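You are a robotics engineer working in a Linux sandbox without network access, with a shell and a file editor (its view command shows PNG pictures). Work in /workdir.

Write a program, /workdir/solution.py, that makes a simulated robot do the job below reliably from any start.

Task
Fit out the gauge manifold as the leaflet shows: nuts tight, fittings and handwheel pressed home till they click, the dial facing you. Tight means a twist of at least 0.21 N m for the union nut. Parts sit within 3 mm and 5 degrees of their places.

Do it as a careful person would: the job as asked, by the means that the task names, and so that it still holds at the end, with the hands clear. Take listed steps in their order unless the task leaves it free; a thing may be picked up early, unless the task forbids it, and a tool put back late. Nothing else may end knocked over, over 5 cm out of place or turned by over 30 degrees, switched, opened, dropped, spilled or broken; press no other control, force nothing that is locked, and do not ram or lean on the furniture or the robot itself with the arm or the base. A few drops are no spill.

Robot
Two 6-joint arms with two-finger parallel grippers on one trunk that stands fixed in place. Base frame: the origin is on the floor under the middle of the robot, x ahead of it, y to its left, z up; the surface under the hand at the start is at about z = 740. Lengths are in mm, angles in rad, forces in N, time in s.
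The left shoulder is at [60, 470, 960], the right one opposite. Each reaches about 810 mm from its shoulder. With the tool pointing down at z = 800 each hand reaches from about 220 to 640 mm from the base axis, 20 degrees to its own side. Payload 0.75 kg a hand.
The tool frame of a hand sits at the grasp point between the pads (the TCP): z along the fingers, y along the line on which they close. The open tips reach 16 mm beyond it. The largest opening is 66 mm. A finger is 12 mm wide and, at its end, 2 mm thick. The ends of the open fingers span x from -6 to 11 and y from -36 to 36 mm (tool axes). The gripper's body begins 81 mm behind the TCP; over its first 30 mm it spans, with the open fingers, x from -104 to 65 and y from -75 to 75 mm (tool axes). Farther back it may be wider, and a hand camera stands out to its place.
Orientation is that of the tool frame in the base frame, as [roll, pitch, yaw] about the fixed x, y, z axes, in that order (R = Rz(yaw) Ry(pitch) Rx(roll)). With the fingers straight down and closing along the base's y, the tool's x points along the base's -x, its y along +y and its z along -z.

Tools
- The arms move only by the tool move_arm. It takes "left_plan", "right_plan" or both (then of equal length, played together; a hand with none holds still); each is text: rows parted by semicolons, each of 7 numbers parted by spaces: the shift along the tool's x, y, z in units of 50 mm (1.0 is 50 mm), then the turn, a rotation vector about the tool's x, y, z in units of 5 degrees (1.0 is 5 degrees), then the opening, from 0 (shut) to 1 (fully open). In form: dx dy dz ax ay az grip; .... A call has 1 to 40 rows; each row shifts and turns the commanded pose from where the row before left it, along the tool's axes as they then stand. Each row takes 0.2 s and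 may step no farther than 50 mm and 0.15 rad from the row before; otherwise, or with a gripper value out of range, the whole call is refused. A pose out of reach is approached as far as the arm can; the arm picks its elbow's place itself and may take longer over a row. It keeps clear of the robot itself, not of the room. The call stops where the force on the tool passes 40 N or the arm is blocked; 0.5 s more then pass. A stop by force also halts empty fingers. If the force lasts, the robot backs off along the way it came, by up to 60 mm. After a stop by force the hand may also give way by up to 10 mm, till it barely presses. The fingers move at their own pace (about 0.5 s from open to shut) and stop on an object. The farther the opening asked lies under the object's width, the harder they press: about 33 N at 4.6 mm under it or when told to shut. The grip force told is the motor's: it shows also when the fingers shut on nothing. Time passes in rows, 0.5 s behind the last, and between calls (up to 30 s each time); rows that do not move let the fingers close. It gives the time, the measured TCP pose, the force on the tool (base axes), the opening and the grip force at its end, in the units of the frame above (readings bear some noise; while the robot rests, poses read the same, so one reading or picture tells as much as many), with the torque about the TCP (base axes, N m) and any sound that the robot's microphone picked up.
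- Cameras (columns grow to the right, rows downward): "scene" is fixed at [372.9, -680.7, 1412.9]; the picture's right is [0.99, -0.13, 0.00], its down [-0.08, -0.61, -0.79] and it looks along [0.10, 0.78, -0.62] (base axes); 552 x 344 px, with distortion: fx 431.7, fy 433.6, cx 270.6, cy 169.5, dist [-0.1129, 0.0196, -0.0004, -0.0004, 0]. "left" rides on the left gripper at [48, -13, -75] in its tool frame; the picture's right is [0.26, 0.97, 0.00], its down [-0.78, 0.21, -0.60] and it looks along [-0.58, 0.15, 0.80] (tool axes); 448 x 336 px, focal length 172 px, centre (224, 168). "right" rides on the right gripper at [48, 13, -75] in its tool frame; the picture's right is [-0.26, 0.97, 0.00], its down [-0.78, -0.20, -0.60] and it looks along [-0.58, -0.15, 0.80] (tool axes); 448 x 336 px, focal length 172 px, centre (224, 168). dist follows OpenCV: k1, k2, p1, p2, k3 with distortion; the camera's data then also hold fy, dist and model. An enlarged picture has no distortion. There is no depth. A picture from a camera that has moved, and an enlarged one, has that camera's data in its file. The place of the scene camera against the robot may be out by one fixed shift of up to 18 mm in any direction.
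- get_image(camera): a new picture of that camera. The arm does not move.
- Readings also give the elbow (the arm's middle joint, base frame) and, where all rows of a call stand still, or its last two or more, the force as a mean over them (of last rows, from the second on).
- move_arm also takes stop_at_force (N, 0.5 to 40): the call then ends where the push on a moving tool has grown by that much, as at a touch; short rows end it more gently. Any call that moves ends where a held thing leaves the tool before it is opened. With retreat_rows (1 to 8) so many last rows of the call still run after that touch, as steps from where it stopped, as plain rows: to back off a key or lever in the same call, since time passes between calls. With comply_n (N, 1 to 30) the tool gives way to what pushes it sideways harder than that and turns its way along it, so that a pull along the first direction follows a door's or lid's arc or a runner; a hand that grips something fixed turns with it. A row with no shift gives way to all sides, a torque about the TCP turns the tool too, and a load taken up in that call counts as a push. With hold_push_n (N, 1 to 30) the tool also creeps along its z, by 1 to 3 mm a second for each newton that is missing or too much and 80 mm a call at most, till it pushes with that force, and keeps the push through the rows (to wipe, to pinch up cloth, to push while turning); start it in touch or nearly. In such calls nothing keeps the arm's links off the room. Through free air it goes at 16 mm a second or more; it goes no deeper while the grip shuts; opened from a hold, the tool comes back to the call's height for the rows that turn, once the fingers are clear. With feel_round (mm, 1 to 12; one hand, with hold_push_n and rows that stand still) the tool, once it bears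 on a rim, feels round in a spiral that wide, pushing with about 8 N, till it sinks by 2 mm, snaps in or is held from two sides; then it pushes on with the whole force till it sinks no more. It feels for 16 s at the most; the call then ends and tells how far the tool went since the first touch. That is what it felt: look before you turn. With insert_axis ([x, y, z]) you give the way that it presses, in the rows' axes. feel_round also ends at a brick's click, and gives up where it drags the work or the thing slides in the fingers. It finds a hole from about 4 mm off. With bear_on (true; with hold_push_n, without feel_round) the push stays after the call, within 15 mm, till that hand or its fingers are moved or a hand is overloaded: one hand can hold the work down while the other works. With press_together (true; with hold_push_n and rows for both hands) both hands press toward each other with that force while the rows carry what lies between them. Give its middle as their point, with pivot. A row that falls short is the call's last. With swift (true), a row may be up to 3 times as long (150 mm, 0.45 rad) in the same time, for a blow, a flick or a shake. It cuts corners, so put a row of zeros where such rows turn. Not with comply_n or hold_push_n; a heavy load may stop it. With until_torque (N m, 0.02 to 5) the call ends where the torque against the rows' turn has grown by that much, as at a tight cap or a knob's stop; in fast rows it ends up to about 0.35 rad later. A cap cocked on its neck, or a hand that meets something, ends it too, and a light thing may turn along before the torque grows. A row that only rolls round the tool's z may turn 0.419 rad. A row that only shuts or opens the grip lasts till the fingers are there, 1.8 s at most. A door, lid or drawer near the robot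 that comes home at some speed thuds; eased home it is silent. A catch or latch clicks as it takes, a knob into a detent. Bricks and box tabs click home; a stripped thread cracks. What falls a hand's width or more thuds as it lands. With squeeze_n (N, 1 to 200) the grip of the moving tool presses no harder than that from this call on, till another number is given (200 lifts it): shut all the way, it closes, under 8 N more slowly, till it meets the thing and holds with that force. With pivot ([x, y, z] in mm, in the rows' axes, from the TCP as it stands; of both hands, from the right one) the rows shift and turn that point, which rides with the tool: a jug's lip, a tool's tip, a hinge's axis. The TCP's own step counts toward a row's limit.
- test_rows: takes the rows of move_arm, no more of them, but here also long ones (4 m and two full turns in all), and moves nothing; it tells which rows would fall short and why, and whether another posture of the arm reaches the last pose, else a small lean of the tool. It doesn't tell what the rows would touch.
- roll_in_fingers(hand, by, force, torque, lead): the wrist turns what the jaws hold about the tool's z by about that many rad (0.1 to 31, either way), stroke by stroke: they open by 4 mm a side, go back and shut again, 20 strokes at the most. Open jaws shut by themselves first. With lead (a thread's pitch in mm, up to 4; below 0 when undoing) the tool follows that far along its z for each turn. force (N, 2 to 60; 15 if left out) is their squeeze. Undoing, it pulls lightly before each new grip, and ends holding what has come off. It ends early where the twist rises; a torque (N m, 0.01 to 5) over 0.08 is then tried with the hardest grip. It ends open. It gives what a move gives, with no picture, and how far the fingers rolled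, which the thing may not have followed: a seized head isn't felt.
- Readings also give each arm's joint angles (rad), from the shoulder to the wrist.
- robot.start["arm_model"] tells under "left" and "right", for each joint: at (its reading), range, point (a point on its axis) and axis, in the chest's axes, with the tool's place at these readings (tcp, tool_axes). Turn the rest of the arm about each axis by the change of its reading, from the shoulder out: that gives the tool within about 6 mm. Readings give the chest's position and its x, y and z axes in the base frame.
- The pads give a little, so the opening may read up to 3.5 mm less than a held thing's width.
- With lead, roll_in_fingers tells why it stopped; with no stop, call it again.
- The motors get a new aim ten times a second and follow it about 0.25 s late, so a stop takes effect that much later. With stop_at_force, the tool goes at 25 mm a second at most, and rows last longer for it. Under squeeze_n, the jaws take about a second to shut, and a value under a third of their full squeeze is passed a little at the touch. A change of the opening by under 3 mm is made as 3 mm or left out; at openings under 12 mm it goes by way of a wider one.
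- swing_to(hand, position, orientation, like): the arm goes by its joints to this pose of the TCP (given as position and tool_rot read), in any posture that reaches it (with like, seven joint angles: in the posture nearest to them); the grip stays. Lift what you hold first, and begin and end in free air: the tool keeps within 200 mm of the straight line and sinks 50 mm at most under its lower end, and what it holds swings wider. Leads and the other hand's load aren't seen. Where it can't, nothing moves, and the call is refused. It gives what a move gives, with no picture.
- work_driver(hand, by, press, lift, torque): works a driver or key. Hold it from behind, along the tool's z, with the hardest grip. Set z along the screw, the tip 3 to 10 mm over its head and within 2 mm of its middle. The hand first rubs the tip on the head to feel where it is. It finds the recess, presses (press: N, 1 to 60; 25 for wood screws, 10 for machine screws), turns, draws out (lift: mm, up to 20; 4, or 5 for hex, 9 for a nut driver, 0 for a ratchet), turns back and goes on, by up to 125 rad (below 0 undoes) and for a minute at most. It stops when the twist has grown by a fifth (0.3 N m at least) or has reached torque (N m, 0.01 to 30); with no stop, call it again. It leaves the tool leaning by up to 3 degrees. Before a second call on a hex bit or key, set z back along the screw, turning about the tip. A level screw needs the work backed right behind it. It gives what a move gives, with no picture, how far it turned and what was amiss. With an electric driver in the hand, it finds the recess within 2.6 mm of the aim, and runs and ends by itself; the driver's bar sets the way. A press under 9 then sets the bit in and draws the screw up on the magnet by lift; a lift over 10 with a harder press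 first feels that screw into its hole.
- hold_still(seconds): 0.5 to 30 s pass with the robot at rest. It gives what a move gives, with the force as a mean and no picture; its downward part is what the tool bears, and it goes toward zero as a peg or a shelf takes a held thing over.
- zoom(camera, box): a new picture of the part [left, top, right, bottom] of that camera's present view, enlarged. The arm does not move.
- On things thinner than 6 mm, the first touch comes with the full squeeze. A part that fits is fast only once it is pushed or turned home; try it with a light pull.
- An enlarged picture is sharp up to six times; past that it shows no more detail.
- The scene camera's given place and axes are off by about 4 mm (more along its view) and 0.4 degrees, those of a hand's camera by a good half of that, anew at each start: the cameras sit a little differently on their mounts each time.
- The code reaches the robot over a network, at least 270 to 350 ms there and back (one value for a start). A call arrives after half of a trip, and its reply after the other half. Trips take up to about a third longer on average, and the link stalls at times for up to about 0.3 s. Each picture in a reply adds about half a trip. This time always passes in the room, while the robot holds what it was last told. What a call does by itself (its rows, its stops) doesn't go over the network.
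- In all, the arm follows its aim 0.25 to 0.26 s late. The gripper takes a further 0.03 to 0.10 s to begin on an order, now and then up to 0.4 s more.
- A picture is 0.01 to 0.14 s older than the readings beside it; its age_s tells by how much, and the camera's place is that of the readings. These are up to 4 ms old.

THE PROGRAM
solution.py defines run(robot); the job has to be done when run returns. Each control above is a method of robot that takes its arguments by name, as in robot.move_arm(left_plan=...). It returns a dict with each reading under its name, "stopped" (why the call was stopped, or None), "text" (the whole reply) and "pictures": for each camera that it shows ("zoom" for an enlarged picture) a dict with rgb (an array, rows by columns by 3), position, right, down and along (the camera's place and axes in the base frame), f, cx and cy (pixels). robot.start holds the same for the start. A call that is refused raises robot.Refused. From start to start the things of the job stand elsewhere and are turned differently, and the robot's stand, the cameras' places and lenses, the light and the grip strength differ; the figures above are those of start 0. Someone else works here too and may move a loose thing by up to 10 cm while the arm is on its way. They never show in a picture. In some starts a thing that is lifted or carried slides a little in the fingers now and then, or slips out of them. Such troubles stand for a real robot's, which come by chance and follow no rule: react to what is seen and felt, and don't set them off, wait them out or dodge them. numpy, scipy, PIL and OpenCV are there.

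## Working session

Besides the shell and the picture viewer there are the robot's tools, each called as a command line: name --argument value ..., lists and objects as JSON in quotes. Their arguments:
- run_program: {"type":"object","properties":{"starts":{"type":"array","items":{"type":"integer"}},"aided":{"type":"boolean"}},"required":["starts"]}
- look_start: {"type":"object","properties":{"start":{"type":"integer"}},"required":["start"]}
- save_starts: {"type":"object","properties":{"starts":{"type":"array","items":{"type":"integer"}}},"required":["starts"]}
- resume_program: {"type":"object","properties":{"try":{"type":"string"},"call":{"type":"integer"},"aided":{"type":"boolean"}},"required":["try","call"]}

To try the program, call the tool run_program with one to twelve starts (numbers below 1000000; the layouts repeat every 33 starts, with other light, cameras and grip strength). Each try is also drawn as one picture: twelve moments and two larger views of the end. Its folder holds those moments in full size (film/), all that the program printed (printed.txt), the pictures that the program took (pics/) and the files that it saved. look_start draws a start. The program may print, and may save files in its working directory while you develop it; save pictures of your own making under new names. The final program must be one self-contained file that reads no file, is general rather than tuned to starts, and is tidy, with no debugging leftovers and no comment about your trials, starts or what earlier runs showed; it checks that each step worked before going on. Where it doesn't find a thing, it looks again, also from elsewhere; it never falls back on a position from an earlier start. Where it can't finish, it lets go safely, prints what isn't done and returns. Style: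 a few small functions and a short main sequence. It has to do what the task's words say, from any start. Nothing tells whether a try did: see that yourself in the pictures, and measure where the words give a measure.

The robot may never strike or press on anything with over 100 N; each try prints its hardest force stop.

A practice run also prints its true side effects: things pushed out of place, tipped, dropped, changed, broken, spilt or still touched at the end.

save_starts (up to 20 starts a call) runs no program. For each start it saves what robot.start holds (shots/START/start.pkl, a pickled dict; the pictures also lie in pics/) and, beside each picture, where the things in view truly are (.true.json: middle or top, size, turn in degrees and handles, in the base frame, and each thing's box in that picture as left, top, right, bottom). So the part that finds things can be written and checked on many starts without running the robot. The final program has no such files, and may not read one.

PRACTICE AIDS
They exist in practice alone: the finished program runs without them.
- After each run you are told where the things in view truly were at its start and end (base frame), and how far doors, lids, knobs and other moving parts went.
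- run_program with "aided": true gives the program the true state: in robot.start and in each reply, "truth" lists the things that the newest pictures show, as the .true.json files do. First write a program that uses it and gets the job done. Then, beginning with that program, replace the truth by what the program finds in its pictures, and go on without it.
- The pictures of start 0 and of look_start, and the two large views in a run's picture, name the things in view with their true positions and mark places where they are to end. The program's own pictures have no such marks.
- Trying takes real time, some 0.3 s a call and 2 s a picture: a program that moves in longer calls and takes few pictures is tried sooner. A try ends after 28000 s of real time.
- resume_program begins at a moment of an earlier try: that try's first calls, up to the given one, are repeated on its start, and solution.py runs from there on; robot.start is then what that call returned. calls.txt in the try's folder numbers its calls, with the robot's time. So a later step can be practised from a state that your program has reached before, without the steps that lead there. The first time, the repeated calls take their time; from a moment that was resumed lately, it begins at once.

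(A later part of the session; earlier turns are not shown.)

View /tmp/a.png

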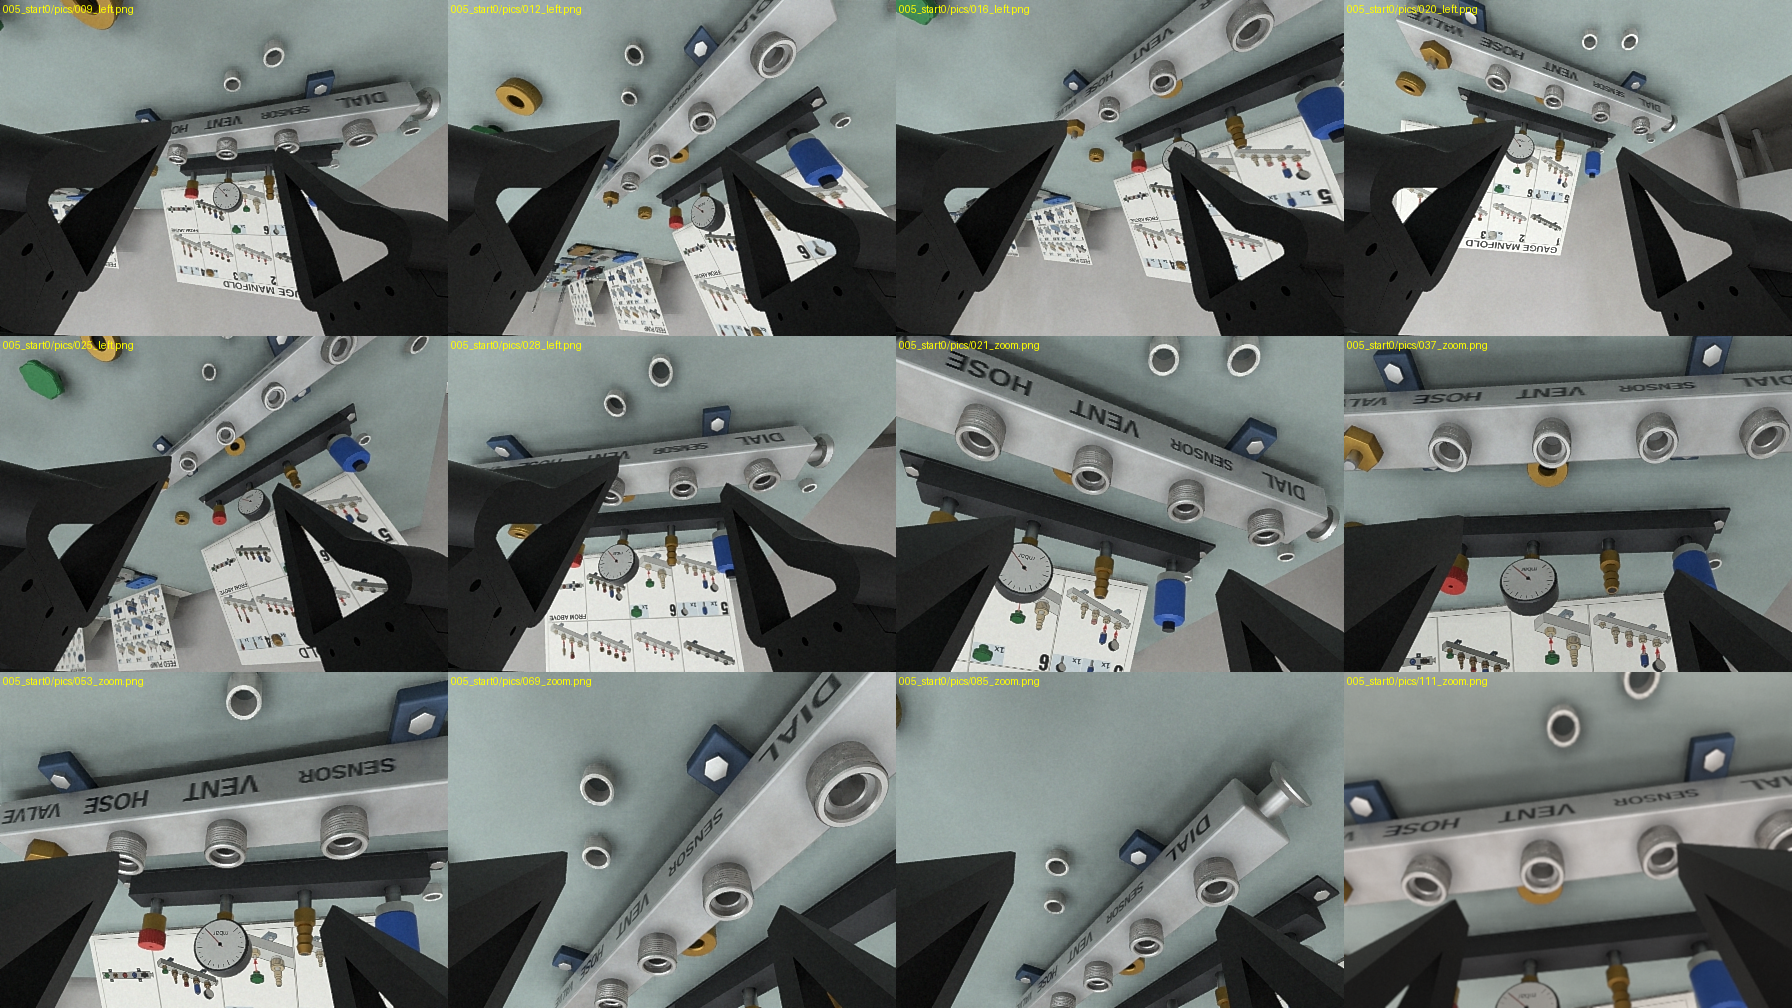

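```bash
cd /workdir; cat > /tmp/g.py <<'E'
import numpy as np,json
from scipy.optimize import least_squares
from scipy.spatial.transform import Rotation as Rot
np.set_printoptions(precision=1,suppress=True,linewidth=160)
def cam(f):
    c=json.load(open(f)); c['R']=np.array([c['right'],c['down'],c['along']]).T; c['p']=np.array(c['position']); return c
def ray(c,u,v): return c['R']@np.array([(u-c['cx'])/c['f'],(v-c['cy'])/c['f'],1])
P='runs/003_start0/pics/'
c7,c8,c9,c10,c13=[cam(P+f'{i:03d}_zoom.json') for i in(7,8,9,10,13)]
k=1/1.5
ctl=[(c7,102,212,(389,46,752)),(c7,152,275,(405,8,752)),(c7,402,290,(497,-20,758.5)),(c7,664,338,(570,-110,814)),(c7,575,58,(570,30,822)),(c8,1564-828,473,(572,-219,758.5)),(c9,189,617-520,(528,208,752)),(c9,455,694-520,(622,145,752)),(c9,361,586-520,(570,100,840)),(c10,1089-828,584-520,(267,81,758.5)),(c10,1197-828,789-520,(318,-62,758.5))]
def proj(c,X,x):
    R=Rot.from_rotvec(x[3:6]).as_matrix()@c['R'];q=R.T@(np.array(X)-c['p']-x[:3]);return np.array([c['cx']+c['f']*q[0]/q[2],c['cy']+c['f']*q[1]/q[2]])
r=least_squares(lambda x:np.concatenate([proj(c,X,x)-[u*k,v*k] for c,u,v,X in ctl]+[x[:3]/12,x[3:]/0.007]),np.zeros(6));xs=r.x;print(xs[:3],np.degrees(xs[3:]),r.fun)
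def bp(c,u,v,z=None,x=None):
    d=Rot.from_rotvec(xs[3:]).as_matrix()@ray(c,u*k,v*k);o=c['p']+xs[:3]
    return o+d*((z-o[2])/d[2] if z else (x-o[0])/d[0])
for n,c,u,v in[('foot fl',c8,1056-828,319),('foot fr',c8,1283-828,294),('foot2 l',c7,175,173),('foot2 r',c7,369,153),('rack end',c8,1458-828,349),('rack end',c8,1543-828,341)]: print(n,bp(c,u,v,z=740))
for n,c,u,v in[('b',c7,194,131),('b',c7,345,118),('b',c7,250,503),('b',c7,427,483),('rb',c8,1496-828,316)]: print(n,bp(c,u,v,z=752),bp(c,u,v,z=747))
for n,c,u,v in[('p1',c9,43,678-520),('p2',c7,279,103),('p3',c7,301,217),('p4',c7,326,349),('stem',c7,352,462),('barc',c8,1132-828,352),('barc',c8,1251-828,341),('barlow',c8,1135-828,405),('barlow',c8,1251-828,394),('barend',c9,85,648-520)]: print(n,[bp(c,u,v,z=z) for z in(750,760,780,790,800,810)])
for n,c,u,v in[('rackc',c8,1447-828,261),('rackc',c8,1534-828,252)]: print(n,[bp(c,u,v,z=z) for z in(755,760,765)])
E
python3 /tmp/g.py
```

```text
[-1.6 -0.4 -1.8] [ 0.1 -0.   0. ] [ 0.2 -0.8 -0.5 -0.7 -0.1  0.4  0.3 -0.2  0.3  1.  -0.3 -0.2 -0.4 -0.   0.5  0.  -0.1 -0.5 -0.   0.7  0.3  0.5 -0.1 -0.  -0.1  0.3 -0.1  0.1]
foot fl [ 419.9 -120.4  740. ]
foot fr [ 500.2 -119.6  740. ]
foot2 l [420.2  78.1 740. ]
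foot2 r [500.3  80.1 740. ]
rack end [ 555.4 -151.5  740. ]
rack end [ 585.3 -151.9  740. ]
b [429.4  89.2 752. ] [429.8  95.1 747. ]
b [491.6  89.3 752. ] [492.5  95.2 747. ]
b [ 429.3 -109.9  752. ] [ 429.7 -105.6  747. ]
b [ 491.4 -109.   752. ] [ 492.3 -104.6  747. ]
rb [ 568.4 -148.7  752. ] [ 569.9 -144.7  747. ]
p1 [array([466.1, 178.3, 750. ]), array([464.7, 165.3, 760. ]), array([461.8, 139.3, 780. ]), array([460.4, 126.3, 790. ]), array([459. , 113.3, 800. ]), array([457.5, 100.3, 810. ])]
p2 [array([466.2, 104.8, 750. ]), array([464.8,  92.9, 760. ]), array([461.9,  69.1, 780. ]), array([460.5,  57.2, 790. ]), array([459. ,  45.3, 800. ]), array([457.6,  33.4, 810. ])]
p3 [array([466.1,  34.4, 750. ]), array([464.7,  23.6, 760. ]), array([461.8,   1.9, 780. ]), array([460.4,  -8.9, 790. ]), array([458.9, -19.7, 800. ]), array([457.5, -30.5, 810. ])]
p4 [array([465.8, -38.2, 750. ]), array([464.4, -47.9, 760. ]), array([461.6, -67.4, 780. ]), array([460.1, -77.1, 790. ]), array([458.7, -86.8, 800. ]), array([457.3, -96.6, 810. ])]
stem [array([467.2, -94.2, 750. ]), array([ 465.8, -103.1,  760. ]), array([ 462.9, -120.8,  780. ]), array([ 461.4, -129.7,  790. ]), array([ 460. , -138.6,  800. ]), array([ 458.5, -147.5,  810. ])]
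barc [array([ 443.1, -146.2,  750. ]), array([ 442. , -154.3,  760. ]), array([ 439.9, -170.5,  780. ]), array([ 438.8, -178.6,  790. ]), array([ 437.7, -186.7,  800. ]), array([ 436.6, -194.8,  810. ])]
barc [array([ 483.8, -146.9,  750. ]), array([ 482.1, -154.9,  760. ]), array([ 478.7, -171.1,  780. ]), array([ 477. , -179.2,  790. ]), array([ 475.3, -187.3,  800. ]), array([ 473.6, -195.3,  810. ])]
barlow [array([ 441.2, -168.3,  750. ]), array([ 440.1, -176. ,  760. ]), array([ 438. , -191.5,  780. ]), array([ 437. , -199.3,  790. ]), array([ 435.9, -207.1,  800. ]), array([ 434.8, -214.8,  810. ])]
barlow [array([ 480. , -168.8,  750. ]), array([ 478.4, -176.6,  760. ]), array([ 475.1, -192.1,  780. ]), array([ 473.4, -199.8,  790. ]), array([ 471.8, -207.6,  800. ]), array([ 470.2, -215.3,  810. ])]
barend [array([484.8, 195.5, 750. ]), array([483.1, 182.2, 760. ]), array([479.7, 155.7, 780. ]), array([478. , 142.4, 790. ]), array([476.2, 129.2, 800. ]), array([474.5, 115.9, 810. ])]
rackc [array([ 556.6, -125. ,  755. ]), array([ 555.2, -129.3,  760. ]), array([ 553.8, -133.5,  765. ])]
rackc [array([ 587.7, -125. ,  755. ]), array([ 586.1, -129.2,  760. ]), array([ 584.4, -133.5,  765. ])]
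```

```bash
cd /workdir; cat > dev/fit0.py <<'E'
import numpy as np,pickle,cv2
from scipy.optimize import least_squares
from scipy.spatial.transform import Rotation as Rot
from scipy.ndimage import map_coordinates,gaussian_filter1d
np.set_printoptions(precision=2,suppress=True,linewidth=170)
G=dict(y1=122,y2=54,y3=-12,y4=-80,zp=53,ro=11.3,ri=8.5,bw=20,bz=38,b0=-170,b1=160,bl=12,fy1=89,fy2=-109,fw=10,fx=40,fz=8,bx=31,bzz=12,br=5.77,rx=110,rw=15,rz=24,r0=-133,r1=123,rb0=-145,rb1=135,rbz=7,ro2=10.)
def seg(a,b,inside,step=6):
    a,b=np.array(a,float),np.array(b,float);n=max(2,int(np.linalg.norm(b-a)/step)) if step>0 else -step
    t=(np.arange(n)+.5)/n;X=a+t[:,None]*(b-a);T=np.tile((b-a)/np.linalg.norm(b-a),(n,1))
    return X,T,np.tile(inside,(n,1)).astype(float)
def circ(c,r,sign,n=24):
    a=np.arange(n)*2*np.pi/n;u=np.c_[np.cos(a),np.sin(a),0*a]
    return np.array(c)+r*u,np.c_[-u[:,1],u[:,0],0*a],sign*u
def model(g):
    E=[];names=[]
    def add(n,e): E.append(e);names.extend([n]*len(e[0]))
    for k in'1234':
        add('pi',circ([0,g['y'+k],g['zp']],g['ri'],1))
        add('po',circ([0,g['y'+k],g['zp']],g['ro'],-1))
    for s in(-1,1):
        add('bar',seg([s*g['bw'],g['b0'],g['bz']],[s*g['bw'],g['b1'],g['bz']],[-s,0,0],-30))
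        for fy in(g['fy1'],g['fy2']):
            add('foot',seg([s*g['fx'],fy-8,g['fz']],[s*g['fx'],fy+8,g['fz']],[s,0,0],-5))
            add('foot',seg([s*g['fx'],fy-8,0],[s*g['fx'],fy+8,0],[s,0,0],-5))
            for t in(-1,1):
                for z in(0,g['fz']): add('foot',seg([s*22,fy+t*g['fw'],z],[s*38,fy+t*g['fw'],z],[0,t,0],-5))
            add('bolt',circ([s*g['bx'],fy,g['bzz']],g['br'],-1,12))
        for z in(0,g['rz']): add('rack',seg([g['rx']+s*g['rw'],g['r0'],z],[g['rx']+s*g['rw'],g['r1'],z],[s,0,0],-24))
    add('barend',seg([-17,g['b0'],g['bz']],[17,g['b0'],g['bz']],[0,1,0],-6))
    add('barend',seg([-17,g['b1'],g['bz']],[17,g['b1'],g['bz']],[0,-1,0],-6))
    for y in(g['rb0'],g['rb1']): add('bolt',circ([g['rx'],y,g['rbz']],g['br'],-1,12))
    return [np.concatenate(x) for x in zip(*E)]+[np.array(names)]
def hidden(o,X,g):
    d=o-X;H=np.zeros(len(X),bool)
    B=[([-g['bw'],g['b0'],g['bl']],[g['bw'],g['b1'],g['bz']]),([g['rx']-g['rw'],g['r0'],0],[g['rx']+g['rw'],g['r1'],g['rz']])]
    B+=[([-g['fx'],y-10,0],[g['fx'],y+10,g['fz']]) for y in(g['fy1'],g['fy2'])]
    B+=[([-12,g['y'+k]-12,30],[12,g['y'+k]+12,g['zp']]) for k in'1234']+[([-12,-147,30],[12,-123,55])]
    B+=[([110-a,y-b,20],[110+a,y+b,z]) for y,a,b,z in((-110,12,12,74),(-40,11,24,100),(30,9,9,82),(100,15,15,100))]
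    for lo,hi in B:
        a=(np.array(lo)+.3-X)/d;b=(np.array(hi)-.3-X)/d
        t0=np.minimum(a,b).max(1);t1=np.maximum(a,b).min(1)
        H|=(t0<t1)&(t1>0)&(t0<1)
    return H
def proj(c,R,p,X):
    q=(X-p)@R;return np.c_[c['cx']+c['f']*q[:,0]/q[:,2],c['cy']+c['f']*q[:,1]/q[:,2]]-.5,q[:,2]
def samples(c,R,p,g,mask):
    X,T,I,N=model(g);uv,z=proj(c,R,p,X)
    t=proj(c,R,p,X+.1*T)[0]-uv;n=np.c_[-t[:,1],t[:,0]];n/=np.linalg.norm(n,axis=1)[:,None]
    n*=np.sign(((proj(c,R,p,X+.1*I)[0]-uv)*n).sum(1))[:,None]
    ok=(z>20)&(uv>4).all(1)&(uv<[443,331]).all(1)&~hidden(p,X,g)
    facing=((p-X)*I).sum(1)>0
    dark=(N=='foot')|(N=='rack')
    ok&=~dark|np.where(X[:,2]<.1,facing,~facing)
    ok&=(N!='pi')|facing.__invert__()|True
    ok[ok]&=~mask[uv[ok,1].astype(int),uv[ok,0].astype(int)]
    return np.flatnonzero(ok),uv,n,z
def match(gray,uv,n,reach):
    t=np.arange(-reach-2,reach+2.01,.5)
    P=uv[:,None]+t[None,:,None]*n[:,None]
    v=map_coordinates(gray,[P[...,1],P[...,0]],order=1,mode='nearest')
    d=gaussian_filter1d(v,1.4,axis=1,order=1)*2
    s=d*np.exp(-.5*(t/reach)**2);s[:,:4]=s[:,-4:]=-1e9
    s[:,1:-1][(d[:,1:-1]<d[:,2:])|(d[:,1:-1]<d[:,:-2])]=-1e9
    k=s.argmax(1).clip(1,len(t)-2);i=np.arange(len(uv))
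    a,b,c=d[i,k-1],d[i,k],d[i,k+1]
    return t[k]+.25*(a-c)/np.minimum(a-2*b+c,-1e-6),np.where(s[i,k]>0,b,0)
def upd(R,p,x): return Rot.from_rotvec(x[3:]).as_matrix()@R,p+x[:3]
def coarse(c,R,p,g,mask,gray):
    best=(-1e9,);s=c['f']/171.6
    b=cv2.GaussianBlur(gray,(0,0),1.5*s);gx,gy=cv2.Sobel(b,cv2.CV_32F,1,0),cv2.Sobel(b,cv2.CV_32F,0,1);m=np.hypot(gx,gy)+.1/s;gx/=m;gy/=m;gx[mask]=gy[mask]=0
    i,_,n,_=samples(c,R,p,g,np.zeros_like(mask));X=model(g)[0][i];n=n[i]
    W=np.radians(np.mgrid[-7:7.1:.7,-7:7.1:.7,-4:4.1:2].reshape(3,-1).T)
    q=np.einsum('nj,kjl->knl',(X-p)@R,Rot.from_rotvec(W).as_matrix())
    u=(c['cx']+c['f']*q[...,0]/q[...,2]).astype(int).clip(0,447);v=(c['cy']+c['f']*q[...,1]/q[...,2]).astype(int).clip(0,335)
    sc=(gx[v,u]*n[:,0]+gy[v,u]*n[:,1]).sum(1)
    return R@Rot.from_rotvec(W[sc.argmax()]).as_matrix(),p
def refine(c,R,p,g,mask,gray,reaches=(6,4,3,2,2)):
    s=(c['f']/171.6)**.5;X=model(g)[0]
    for rc in reaches:
        i,uv,n,z=samples(c,R,p,g,mask);t,st=match(gray,uv[i],n[i],rc*s)
        k=st>.015;i=i[k];tgt=uv[i]+t[k,None]*n[i];w=np.minimum(st[k]/.06,1);nn=n[i]
        r=least_squares(lambda x:np.r_[w*((proj(c,*upd(R,p,x),X[i])[0]-tgt)*nn).sum(1),x[:3]/20,x[3:]/.1],np.zeros(6),loss='cauchy',f_scale=rc*s/5,x_scale=[1,1,1,.005,.005,.005])
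        R,p=upd(R,p,r.x)
    cov=np.linalg.inv(r.jac.T@r.jac)
    return R,p,dict(i=i,tgt=tgt,n=nn,w=w,res=r.fun[:-6],cov=cov)
def load(run):
    L=pickle.load(open(f'/workdir/runs/{run}/log.pkl','rb'))
    T={t['name']:t for t in L[0]['truth']};O=np.array(T['dial gauge']['centre'])+[-110,40,-52]
    L=L[1:]
    for h in('left','right'):
        M=np.percentile([l['pic']['rgb'].mean(2) for l in L if l['cam']==h and not l['box']],85,axis=0)<70
        M=cv2.dilate(cv2.morphologyEx(M.astype(np.uint8),cv2.MORPH_OPEN,np.ones((3,3))),np.ones((7,7)))
        for l in L:
            if l['cam']!=h: continue
            c=l['pic'];s=c['f']/171.6
            l['mask']=cv2.warpAffine(M,np.array([[s,0,c['cx']-s*224],[0,s,c['cy']-s*168]]),(448,336))>0
            l['gray']=np.log(c['rgb'].astype(np.float32).mean(2)+30)
            l['R0']=Rot.from_matrix(np.array([c['right'],c['down'],c['along']]).T).as_matrix();l['p0']=c['position']-O;l['O']=O
    return L
def draw(l,g,k=2):
    im=cv2.resize(l['pic']['rgb'],None,fx=k,fy=k,interpolation=cv2.INTER_CUBIC)
    i,uv,n,z=samples(l['pic'],l['R'],l['p'],g,l['mask'])
    for u in (uv[i]+.5)*k-.5: cv2.circle(im,(int(u[0]*16),int(u[1]*16)),16,(255,0,0),-1,cv2.LINE_AA,4)
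    return im
if __name__=='__main__':
    A=[]
    for run in('005_start0','005_start8','005_start6'):
        L=load(run)
        for j,l in enumerate(L):
            R,p=(L[j-1]['R'],L[j-1]['p']) if l['box'] else coarse(l['pic'],l['R0'],l['p0'],G,l['mask'],l['gray'])
            l['R'],l['p'],l['m']=refine(l['pic'],R,p,G,l['mask'],l['gray']);l['run']=run
        A+=L
    pickle.dump(A,open('/tmp/A.pkl','wb'))
    for l in A[:54:2]: print(l['cam'],bool(l['box']),l['p']-l['p0'],np.degrees(Rot.from_matrix(l['R']@l['R0'].T).as_rotvec()),len(l['m']['i']),'%.2f'%np.median(abs(l['m']['res'])))
    cv2.imwrite('/tmp/a.png',np.vstack([np.hstack([draw(A[i],G) for i in r]) for r in((4,9),(14,24))])[...,::-1])
E
time python3 dev/fit0.py
```

```text
left False [-10.34  -0.66  -1.9 ] [ 3.07 -4.17 -6.02] 240 0.47
left False [-6.47 -0.82 -4.38] [ 3.32 -4.7  -4.97] 224 0.47
left True [-11.23  -9.32  -1.01] [ 3.59 -3.97 -3.87] 275 0.59
left False [-8.95 -5.27 -1.3 ] [ 4.15 -3.52 -4.74] 200 0.42
left False [-7.68 -7.97 -1.69] [ 4.35 -3.72 -3.36] 346 0.61
left False [-3.23  3.55 -0.79] [ 2.88 -3.87 -5.4 ] 323 0.50
left False [-1.83  0.54  0.67] [ 2.96 -3.72 -5.13] 336 0.45
left True [-7.66 -4.9  -4.97] [ 3.56 -4.46 -5.3 ] 199 0.48
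left False [-3.25  1.07 -0.12] [ 3.   -3.41 -5.82] 296 0.49
left False [-2.97  2.63 -1.38] [ 2.92 -3.7  -6.08] 308 0.48
left False [-3.81  2.19 -1.01] [ 2.96 -3.69 -5.84] 289 0.50
left False [-8.23 -6.11 -0.25] [ 3.97 -3.23 -3.81] 318 0.52
left True [-1.98  2.58 -3.17] [ 3.01 -3.69 -6.25] 258 0.53
left False [-8.19 -8.6  -2.46] [ 4.25 -3.24 -3.58] 305 0.49
right False [ 2.39 -7.18  1.24] [ 0.02  1.7  -0.32] 274 0.51
right False [ 3.72 -7.65  1.96] [ 0.35  1.75 -0.48] 269 0.64
right False [ 5.22 -2.65 -1.16] [-1.3   0.63 -2.07] 181 0.48
right False [ 3.28 -2.97  2.01] [-0.06  1.94 -0.46] 288 0.56
right True [ 3.48 -7.99  1.1 ] [ 0.2   1.53 -0.56] 203 0.89
right False [ 3.31 -6.3   0.21] [ 0.33  1.33 -0.72] 223 0.67
right False [ 5.86 -8.14  0.27] [ 0.01  1.   -1.04] 163 0.47
right False [ 4.83 -5.16 -0.75] [-0.11  1.63 -0.59] 185 0.57
right False [ 4.6  -6.18 -0.52] [-0.63  0.78 -1.32] 209 0.48
right True [ 4.6  -7.83 -0.49] [ 0.22  1.52 -0.01] 193 0.64
right False [ 4.9  -8.07 -0.03] [ 0.27  1.19 -0.81] 152 0.44
right False [ 3.45 -7.82  0.66] [ 0.44  1.74 -0.44] 328 0.56
right False [ 4.61 -2.43 -0.02] [-0.97  0.83 -1.83] 163 0.33/workdir/dev/fit0.py:40: RuntimeWarning: divide by zero encountered in divide
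  a=(np.array(lo)+.3-X)/d;b=(np.array(hi)-.3-X)/d

real	0m18.390s
user	0m17.317s
sys	0m0.931s
```

View /tmp/a.png

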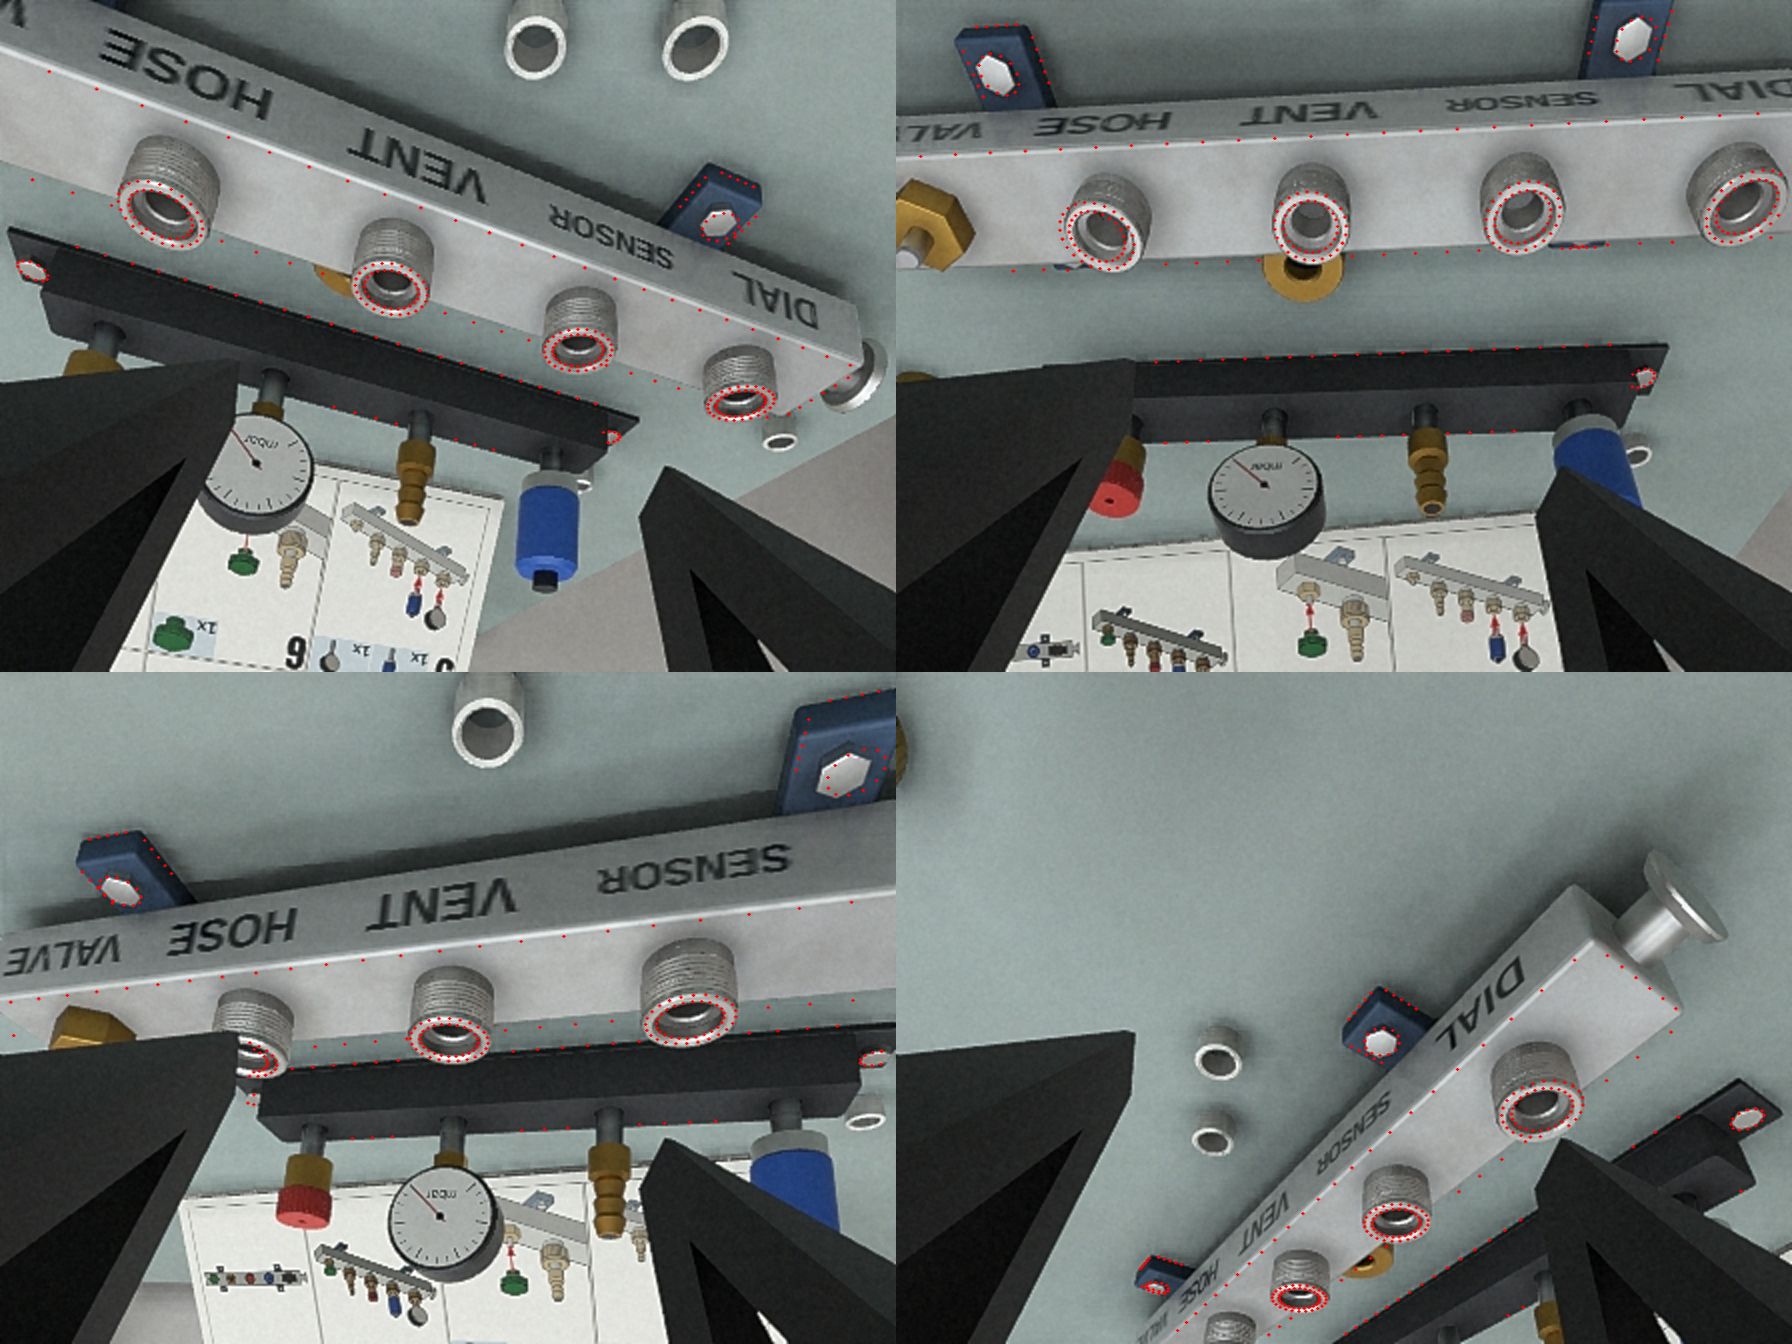

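```bash
cd /workdir; cat > dev/fit1.py <<'E'
import fit0
from fit0 import *
from scipy.sparse import lil_matrix
np.seterr(all='ignore')
G=dict(y1=122,y2=54,y3=-12,y4=-80,zp=53,ro=11.3,ri=8.7,bw=19,bz=38,b0=-170,b1=162,bl=12,fy1=89,fy2=-109,fw=10,fx=40,fz=8,bx=31,bzz=12,br=5.5,rx=110,rw=14,rw0=15,rz=24,r0=-133,r1=123,rb0=-145,rb1=135,rbz=7,rbr=5,mx=0,fi=6.2,fo=8,ni=6.5,no=15.5,nz=18.7,fzz=12)
LOOSE={}
def hexa(c,r):
    V=[np.array(c)+r*np.array([np.sin(a),np.cos(a),0]) for a in np.arange(7)*np.pi/3]
    return [np.concatenate(x) for x in zip(*[seg(a,b,(np.array(c)-(a+b)/2)/r,-2) for a,b in zip(V,V[1:])])]
def model(g):
    E=[];names=[]
    def add(n,e,dx=g['mx']): E.append((e[0]+[dx,0,0],e[1],e[2]));names.extend([n]*len(e[0]))
    for k in'1234':
        add('pi',circ([0,g['y'+k],g['zp']],g['ri'],1))
        add('po',circ([0,g['y'+k],g['zp']],g['ro'],-1))
    for s in(-1,1):
        for z in(g['bz'],g['bl']): add('bar',seg([s*g['bw'],-165,z],[s*g['bw'],155,z],[-s,0,0],-30))
        for fy in(g['fy1'],g['fy2']):
            add('foot',seg([s*g['fx'],fy-8,g['fz']],[s*g['fx'],fy+8,g['fz']],[s,0,0],-5))
            add('foot',seg([s*g['fx'],fy-8,0],[s*g['fx'],fy+8,0],[s,0,0],-5))
            for t in(-1,1):
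                for z in(0,g['fz']): add('foot',seg([s*22,fy+t*g['fw'],z],[s*38,fy+t*g['fw'],z],[0,t,0],-5))
            add('bolt',hexa([s*g['bx'],fy,g['bzz']],g['br']))
        for z,w in((0,g['rw0']),(g['rz'],g['rw'])): add('rack',seg([g['rx']+s*w,-130,z],[g['rx']+s*w,120,z],[s,0,0],-24),0)
    add('bar',seg([-15,g['b0'],g['bz']],[15,g['b0'],g['bz']],[0,1,0],-6))
    add('bar',seg([-15,g['b1'],g['bz']],[15,g['b1'],g['bz']],[0,-1,0],-6))
    for y in(g['rb0'],g['rb1']): add('bolt',hexa([g['rx'],y,g['rbz']],g['rbr']),0)
    for n,c in LOOSE['cur']:
        if n=='f': add('fi',circ([*c,g['fzz']],g['fi'],1,12),0);add('fo',circ([*c,g['fzz']],g['fo'],-1,12),0)
        else: add('ni',circ([*c,g['nz']],g['ni'],1,16),0)
    return [np.concatenate(x) for x in zip(*E)]+[np.array(names)]
def samples(c,R,p,g,mask):
    X,T,I,N=model(g);uv,z=proj(c,R,p,X)
    t=proj(c,R,p,X+.1*T)[0]-uv;n=np.c_[-t[:,1],t[:,0]];n/=np.linalg.norm(n,axis=1)[:,None]
    n*=np.sign(((proj(c,R,p,X+.1*I)[0]-uv)*n).sum(1))[:,None]
    ok=(z>20)&(uv>4).all(1)&(uv<[443,331]).all(1)&~hidden(p,X,g)
    facing=((p-X)*I).sum(1)>0
    ok&=~((N=='foot')|(N=='rack'))|np.where(X[:,2]<.1,facing,~facing)
    ok&=(N!='bar')|np.where(X[:,2]<20,~facing,facing)
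    ok[ok]&=~mask[uv[ok,1].astype(int),uv[ok,0].astype(int)]
    return np.flatnonzero(ok),uv,n,z
fit0.model=model;fit0.samples=samples
def setrun(A):
    for run in {l['run'] for l in A}:
        S=pickle.load(open(f'/workdir/shots/{run.split("start")[1]}/start.pkl','rb'))
        L=[l for l in A if l['run']==run];T={}
        for l in L:
            for t in l['truth']:
                if 'ferr' in t['name'] or 'nut' in t['name']: T[tuple(t['centre'])]='f' if 'ferr' in t['name'] else 'n'
        LOOSE[run]=[(n,(np.array(c)-L[0]['O'])[:2]) for c,n in T.items()]
if __name__=='__main__':
    A=pickle.load(open('/tmp/A.pkl','rb'));setrun(A);g=dict(G)
    keys=[k for k in g if k not in('r0','r1','no','fzz')]
    for it in range(6):
        H=np.eye(len(keys)+3)*.02;b=np.zeros(len(keys)+3);tot=[]
        for l in A:
            LOOSE['cur']=LOOSE[l['run']];c=l['pic']
            l['R'],l['p'],m=refine(c,l['R'],l['p'],g,l['mask'],l['gray'],(4,3,2) if it<3 else(2,));l['m']=m
            if len(m['i'])<120 or np.median(abs(m['res']))>.7: continue
            X=model(g)[0][m['i']]
            f=lambda X,x=np.zeros(6),c=c:((proj(c,*upd(l['R'],l['p'],x),X)[0]-m['tgt'])*m['n']).sum(1)
            r=f(X);w=m['w']/np.sqrt(1+(r/.5)**2)*(1.5 if l['box'] else 1);tot.append(np.median(abs(r)))
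            Jp=np.array([(f(X,e*1e-4)-r)/1e-4 for e in np.eye(6)]).T*w[:,None]
            s=c['f']/171.6
            Jg=np.array([(f(model({**g,k:g[k]+.01})[0][m['i']])-r)/.01 for k in keys]+[(f(X,c={**c,k:c[k]+.01*s})-r)/.01 for k in('f','cx','cy')]).T*w[:,None]
            Q=np.linalg.qr(Jp)[0];Jg-=Q@(Q.T@Jg);H+=Jg.T@Jg;b+=Jg.T@(r*w)
        n=len(keys);d=-np.linalg.solve(H[:n,:n],b[:n])
        for k,v in zip(keys,d): g[k]+=v
        print(it,len(tot),np.mean(tot),'intr',-np.linalg.solve(H,b)[n:])
    print({k:round(float(v),2) for k,v in g.items()})
    pickle.dump((A,g),open('/tmp/A1.pkl','wb'))
    ims=[]
    for i in(4,9,14,24): LOOSE['cur']=LOOSE[A[i]['run']];ims.append(draw(A[i],g,1.5))
    cv2.imwrite('/tmp/a.png',np.vstack([np.hstack(ims[:2]),np.hstack(ims[2:])])[...,::-1])
E
cd dev; time python3 fit1.py
```

```text
0 123 0.6309188192957316 intr [0.65 0.04 0.8 ]
1 157 0.5226800814595332 intr [-0.23 -0.01  0.18]
2 162 0.38952970257312314 intr [-0.03  0.01  0.25]
3 162 0.36494665989725983 intr [-0.06  0.01  0.12]
4 162 0.357003893425466 intr [ 0.02 -0.01  0.17]
5 162 0.35685806316184276 intr [ 0.04 -0.02  0.17]
{'y1': 120.24, 'y2': 54.09, 'y3': -11.96, 'y4': -78.03, 'zp': 55.61, 'ro': 11.76, 'ri': 8.7, 'bw': 18.76, 'bz': 37.85, 'b0': -168.72, 'b1': 160.05, 'bl': 9.62, 'fy1': 87.31, 'fy2': -110.98, 'fw': 10.46, 'fx': 39.18, 'fz': 10.58, 'bx': 31.0, 'bzz': 13.65, 'br': 5.95, 'rx': 111.36, 'rw': 15.02, 'rw0': 14.38, 'rz': 24.9, 'r0': -133.0, 'r1': 123.0, 'rb0': -144.78, 'rb1': 135.13, 'rbz': 6.6, 'rbr': 6.1, 'mx': 0.52, 'fi': 5.75, 'fo': 8.32, 'ni': 6.1, 'no': 15.5, 'nz': 18.47, 'fzz': 12.0}
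real	1m29.463s
user	2m5.474s
sys	0m0.505s
```

View /tmp/a.png

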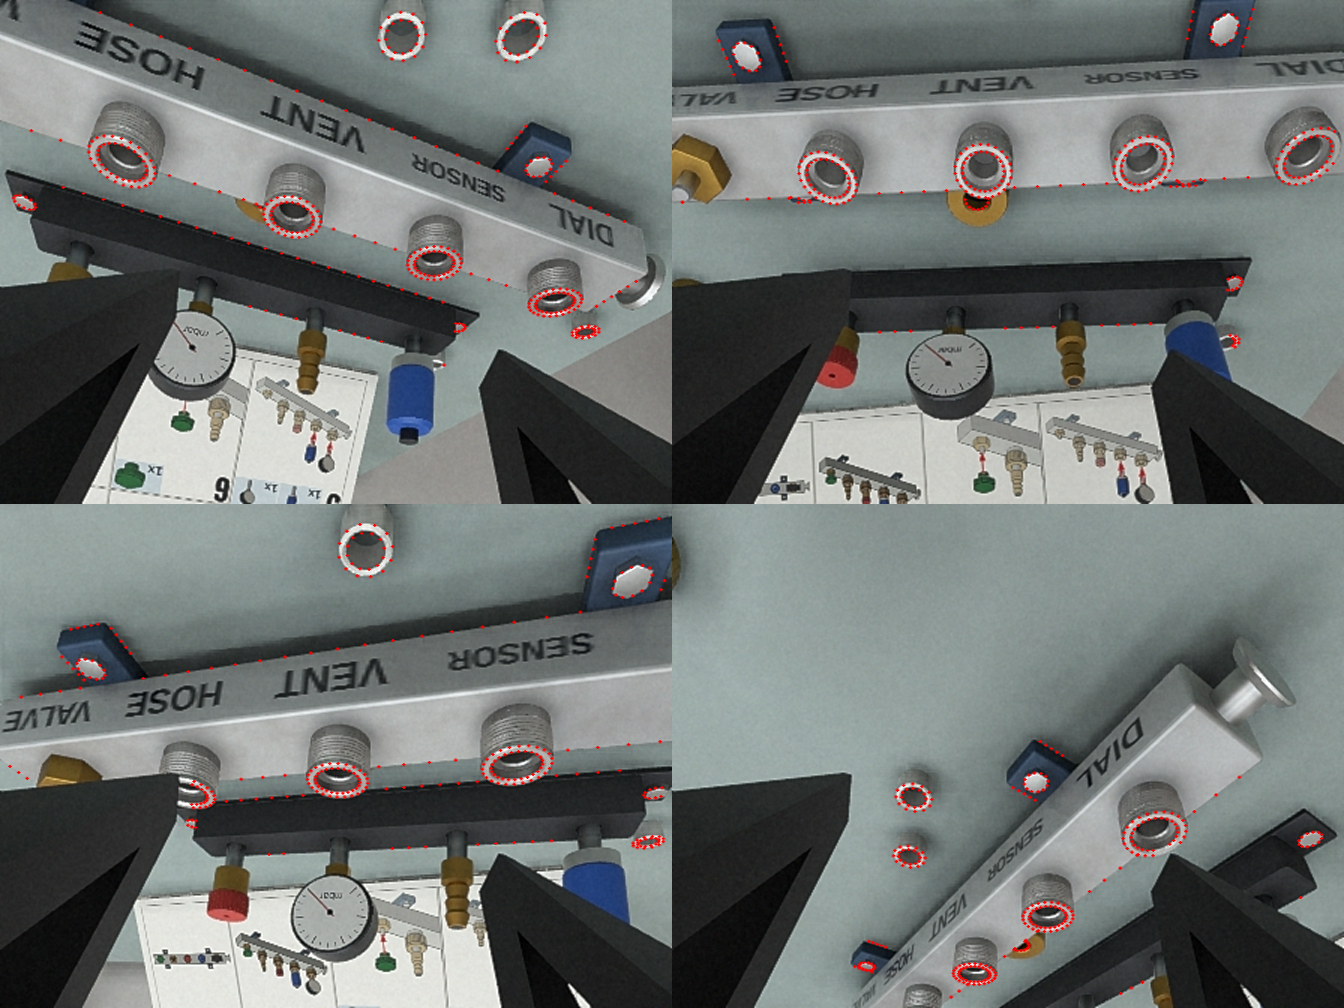

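```bash
cd /workdir/dev; cat > /tmp/re.py <<'E'
import sys; sys.path.insert(0,'/workdir/dev')
s=open('/workdir/dev/fit1.py').read()
s=s.replace("A=pickle.load(open('/tmp/A.pkl','rb'));setrun(A);g=dict(G)","A,g=pickle.load(open('/tmp/A1.pkl','rb'));setrun(A)\n    for l in A: l['gray']=l['pic']['rgb'].astype(np.float32).mean(2)/130").replace("range(6)","range(3,6)").replace("open('/tmp/A1.pkl','wb')","open('/tmp/A2.pkl','wb')")
exec(s)
E
cp /tmp/re.py /tmp/refit.py; rm /tmp/re.py; python3 /tmp/refit.py
cat > armfit.py <<'E'
import numpy as np,pickle
from scipy.optimize import least_squares
from scipy.spatial.transform import Rotation as Rot
np.set_printoptions(precision=2,suppress=True,linewidth=190)
A,g=pickle.load(open('/tmp/A2.pkl','rb'))
J=[0,1,3,4,5,6]
def chain(m,q):
    R=np.eye(3);t=np.array([0,0,960.]);ax=[];pt=[]
    for j,a in zip(J,q):
        w=np.array(m['axis'][j]);w/=np.linalg.norm(w);o=np.array(m['point'][j]);ax.append(R@w);pt.append(R@o+t)
        Q=Rot.from_rotvec(w*(a-m['at'][j])).as_matrix();t=t+R@(o-Q@o);R=R@Q
    return R,t,np.array(ax),np.array(pt),R@m['tcp']+t
def grav(m,q):
    R,t,ax,pt,tcp=chain(m,q);RT=R@np.array(m['tool_axes']).T
    com=[(pt[1]*.35+pt[2]*.65,.8),((pt[2]*.3+pt[3]*.7),.32),((pt[3]+pt[4])/2,.41),((pt[4]+pt[5])/2,.12),(tcp+RT@[-15,0,-90],.7)]
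    return np.array([sum(np.cross(c-pt[j],[0,0,-9.81e-3*ms])@ax[j] for k,(c,ms) in enumerate(com) if k+1>=j) for j in range(6)])
def run(mode):
  print(mode)
  for run in('005_start0','005_start8','005_start6'):
    S=pickle.load(open(f'/workdir/shots/{run.split("start")[1]}/start.pkl','rb'))
    for h in('left','right'):
        m=S['arm_model'][h];L=[l for l in A if l['run']==run and l['cam']==h and not l['box']]
        for l in L: l['q']=np.array(l['state'][h+'_joint angles'])[J];l['tau']=grav(m,l['q']);l['W']=np.linalg.cholesky(np.linalg.inv(l['m']['cov']*.5+np.diag([.1]*3+[1e-6]*3))).T
        def err(x,l):
            d=np.radians(x[:6]+x[12:18]*l['tau'])
            R1,t1,*_=chain(m,l['q']+d);R0,t0,*_=chain(m,l['q'])
            R=R1@R0.T@l['R0']@Rot.from_rotvec(np.radians(x[9:12])).as_matrix();p=R1@R0.T@(l['p0']+l['O']+l['R0']@x[6:9]-t0)+t1-l['O']+x[18:21]
            return np.r_[l['p']-p,Rot.from_matrix(l['R']@R.T).as_rotvec()]
        sig=np.r_[[4]*6,[2]*3,[.3]*3,[1 if 'g' in mode else 1e-4]*6,[5 if 'b' in mode else 1e-4]*3]
        r=least_squares(lambda x:np.concatenate([l['W']@err(x,l) for l in L]+[x/sig]),np.zeros(21),loss='soft_l1',x_scale=sig)
        E=np.array([err(r.x,l) for l in L]);E[:,3:]=np.degrees(E[:,3:])
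        print(run[4:],h[0],'%.0f'%r.cost,'off',r.x[:6],'cam',r.x[6:12],'g',r.x[13:18] if 'g' in mode else '',r.x[18:] if 'b' in mode else '','rms',E.std(0))
if __name__=='__main__':
    for mode in('','g','gb'): run(mode)
E
time python3 armfit.py
```

```text
3 162 0.32463452634861445 intr [ 0.05 -0.    0.18]
4 162 0.3162444438237499 intr [0.12 0.   0.25]
5 162 0.31904946218460517 intr [0.11 0.01 0.23]
{'y1': 120.14, 'y2': 54.07, 'y3': -11.96, 'y4': -77.96, 'zp': 55.7, 'ro': 11.73, 'ri': 8.77, 'bw': 18.52, 'bz': 38.08, 'b0': -168.47, 'b1': 159.0, 'bl': 9.64, 'fy1': 87.26, 'fy2': -111.01, 'fw': 10.48, 'fx': 39.21, 'fz': 10.61, 'bx': 31.05, 'bzz': 13.71, 'br': 5.81, 'rx': 111.24, 'rw': 15.15, 'rw0': 14.64, 'rz': 25.04, 'r0': -133.0, 'r1': 123.0, 'rb0': -144.77, 'rb1': 135.17, 'rbz': 6.69, 'rbr': 5.95, 'mx': 0.54, 'fi': 5.83, 'fo': 8.29, 'ni': 6.42, 'no': 15.5, 'nz': 18.52, 'fzz': 12.0}

start0 l 49 off [ 1.42  0.81 -0.83 -4.33  0.18 -2.34] cam [-2.23  1.34 -5.92  0.09  0.18  0.18] g   rms [0.66 0.48 0.32 0.07 0.11 0.05]
start0 r 42 off [-0.93  0.36 -0.82  1.2   1.82 -0.45] cam [ 0.62  1.97 -1.41  0.23 -0.04 -0.04] g   rms [0.39 0.79 0.34 0.12 0.14 0.12]
start8 l 30 off [-0.37  0.3  -0.35  0.87  0.52  1.29] cam [-0.72  2.08 -1.62 -0.06  0.   -0.  ] g   rms [0.78 0.49 0.58 0.11 0.25 0.08]
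start8 r 105 off [-1.11 -0.92  0.68  3.65 -0.63  0.38] cam [-0.98 -0.82 -5.26 -0.    0.13  0.12] g   rms [1.29 5.18 2.   1.26 0.16 0.76]
start6 l 39 off [ 0.32 -0.13 -0.19 -0.61  0.07  0.52] cam [ 0.67 -0.32  1.71  0.19 -0.01 -0.03] g   rms [0.5  0.42 0.98 0.08 0.17 0.08]
start6 r 28 off [-0.18 -0.48  0.44  0.91 -0.64 -2.38] cam [ 0.6   0.45 -1.15 -0.11 -0.23 -0.17] g   rms [0.29 0.37 0.65 0.08 0.06 0.05]
g
start0 l 37 off [ 1.42  1.22 -0.46 -4.23  0.19 -2.39] cam [-1.96  0.96 -6.26  0.16  0.26  0.24] g [-0.04 -0.14 -0.49  0.07 -0.02]  rms [0.57 0.46 0.36 0.06 0.1  0.07]
start0 r 37 off [-0.92  0.54 -0.39  1.23  1.79 -0.44] cam [ 0.33  1.73 -1.43  0.3  -0.07 -0.06] g [-0.02 -0.13 -0.33  0.2  -0.  ]  rms [0.37 0.83 0.37 0.12 0.12 0.12]
start8 l 28 off [-0.36  0.15  0.19  0.89  0.53  1.29] cam [-0.51  1.78 -1.61 -0.    0.03  0.01] g [ 0.02 -0.16 -0.25  0.06 -0.01]  rms [0.74 0.49 0.62 0.1  0.24 0.08]
start8 r 95 off [-1.08 -1.53  0.29  3.59 -0.56  0.44] cam [-1.03 -0.48 -5.36  0.07  0.14  0.13] g [ 0.07  0.11 -0.11 -0.51 -0.  ]  rms [1.28 5.15 2.02 1.27 0.17 0.76]
start6 l 37 off [ 0.31 -0.19 -0.76 -0.6   0.1   0.51] cam [ 0.63 -0.41  1.86  0.24  0.   -0.01] g [ 0.    0.16 -0.03 -0.29  0.  ]  rms [0.48 0.4  0.91 0.09 0.16 0.09]
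start6 r 18 off [-0.17 -1.06  0.69  0.88 -0.68 -2.33] cam [ 0.53  0.49 -1.11 -0.09 -0.21 -0.17] g [ 0.07 -0.06 -0.03  0.07  0.01]  rms [0.32 0.39 0.34 0.09 0.08 0.05]
gb
start0 l 17 off [ 1.4   0.34 -0.08 -4.36  0.05 -2.32] cam [-0.48 -1.5  -4.65 -0.04  0.15  0.14] g [-0.01  0.02  0.11  0.07 -0.01] [ 1.06 -4.26  2.16] rms [0.34 0.28 0.29 0.05 0.09 0.05]
start0 r 18 off [-0.38 -0.16  0.15  1.22  1.63  0.06] cam [ 0.43 -0.1  -0.91  0.06 -0.1  -0.07] g [ 0.01 -0.06  0.11  0.13  0.01] [ 6.39 -0.93  1.75] rms [0.37 0.59 0.33 0.11 0.1  0.11]
start8 l 21 off [-0.21  0.42  0.09  0.83  0.3   1.48] cam [ 0.12 -0.49  0.31 -0.24 -0.02 -0.03] g [-0.01 -0.05  0.25  0.28 -0.02] [ 1.38 -0.11  5.25] rms [0.7  0.41 0.54 0.1  0.21 0.08]
start8 r 78 off [-0.91  0.06 -0.21  3.61 -0.66  0.59] cam [ 0.24  0.86 -4.88  0.19  0.04  0.03] g [-0.01 -0.03 -0.33 -0.26  0.  ] [-1.24 -5.05  1.7 ] rms [1.09 5.05 1.89 1.26 0.13 0.76]
start6 l 30 off [ 0.34  0.68 -1.09 -0.58 -0.06  0.56] cam [-0.15  0.34  2.55  0.29  0.04  0.04] g [-0.04  0.12 -0.04 -0.08 -0.  ] [-0.95  2.67  2.15] rms [0.36 0.48 0.84 0.1  0.12 0.1 ]
start6 r 12 off [-0.26  0.12 -0.05  0.85 -0.77 -2.4 ] cam [ 0.55  0.47 -0.3  -0.13 -0.17 -0.15] g [ 0.01 -0.03  0.06  0.28  0.01] [-2.96 -1.52  3.17] rms [0.19 0.32 0.26 0.07 0.06 0.05]
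real	0m27.905s
user	0m27.946s
sys	0m0.104s
```

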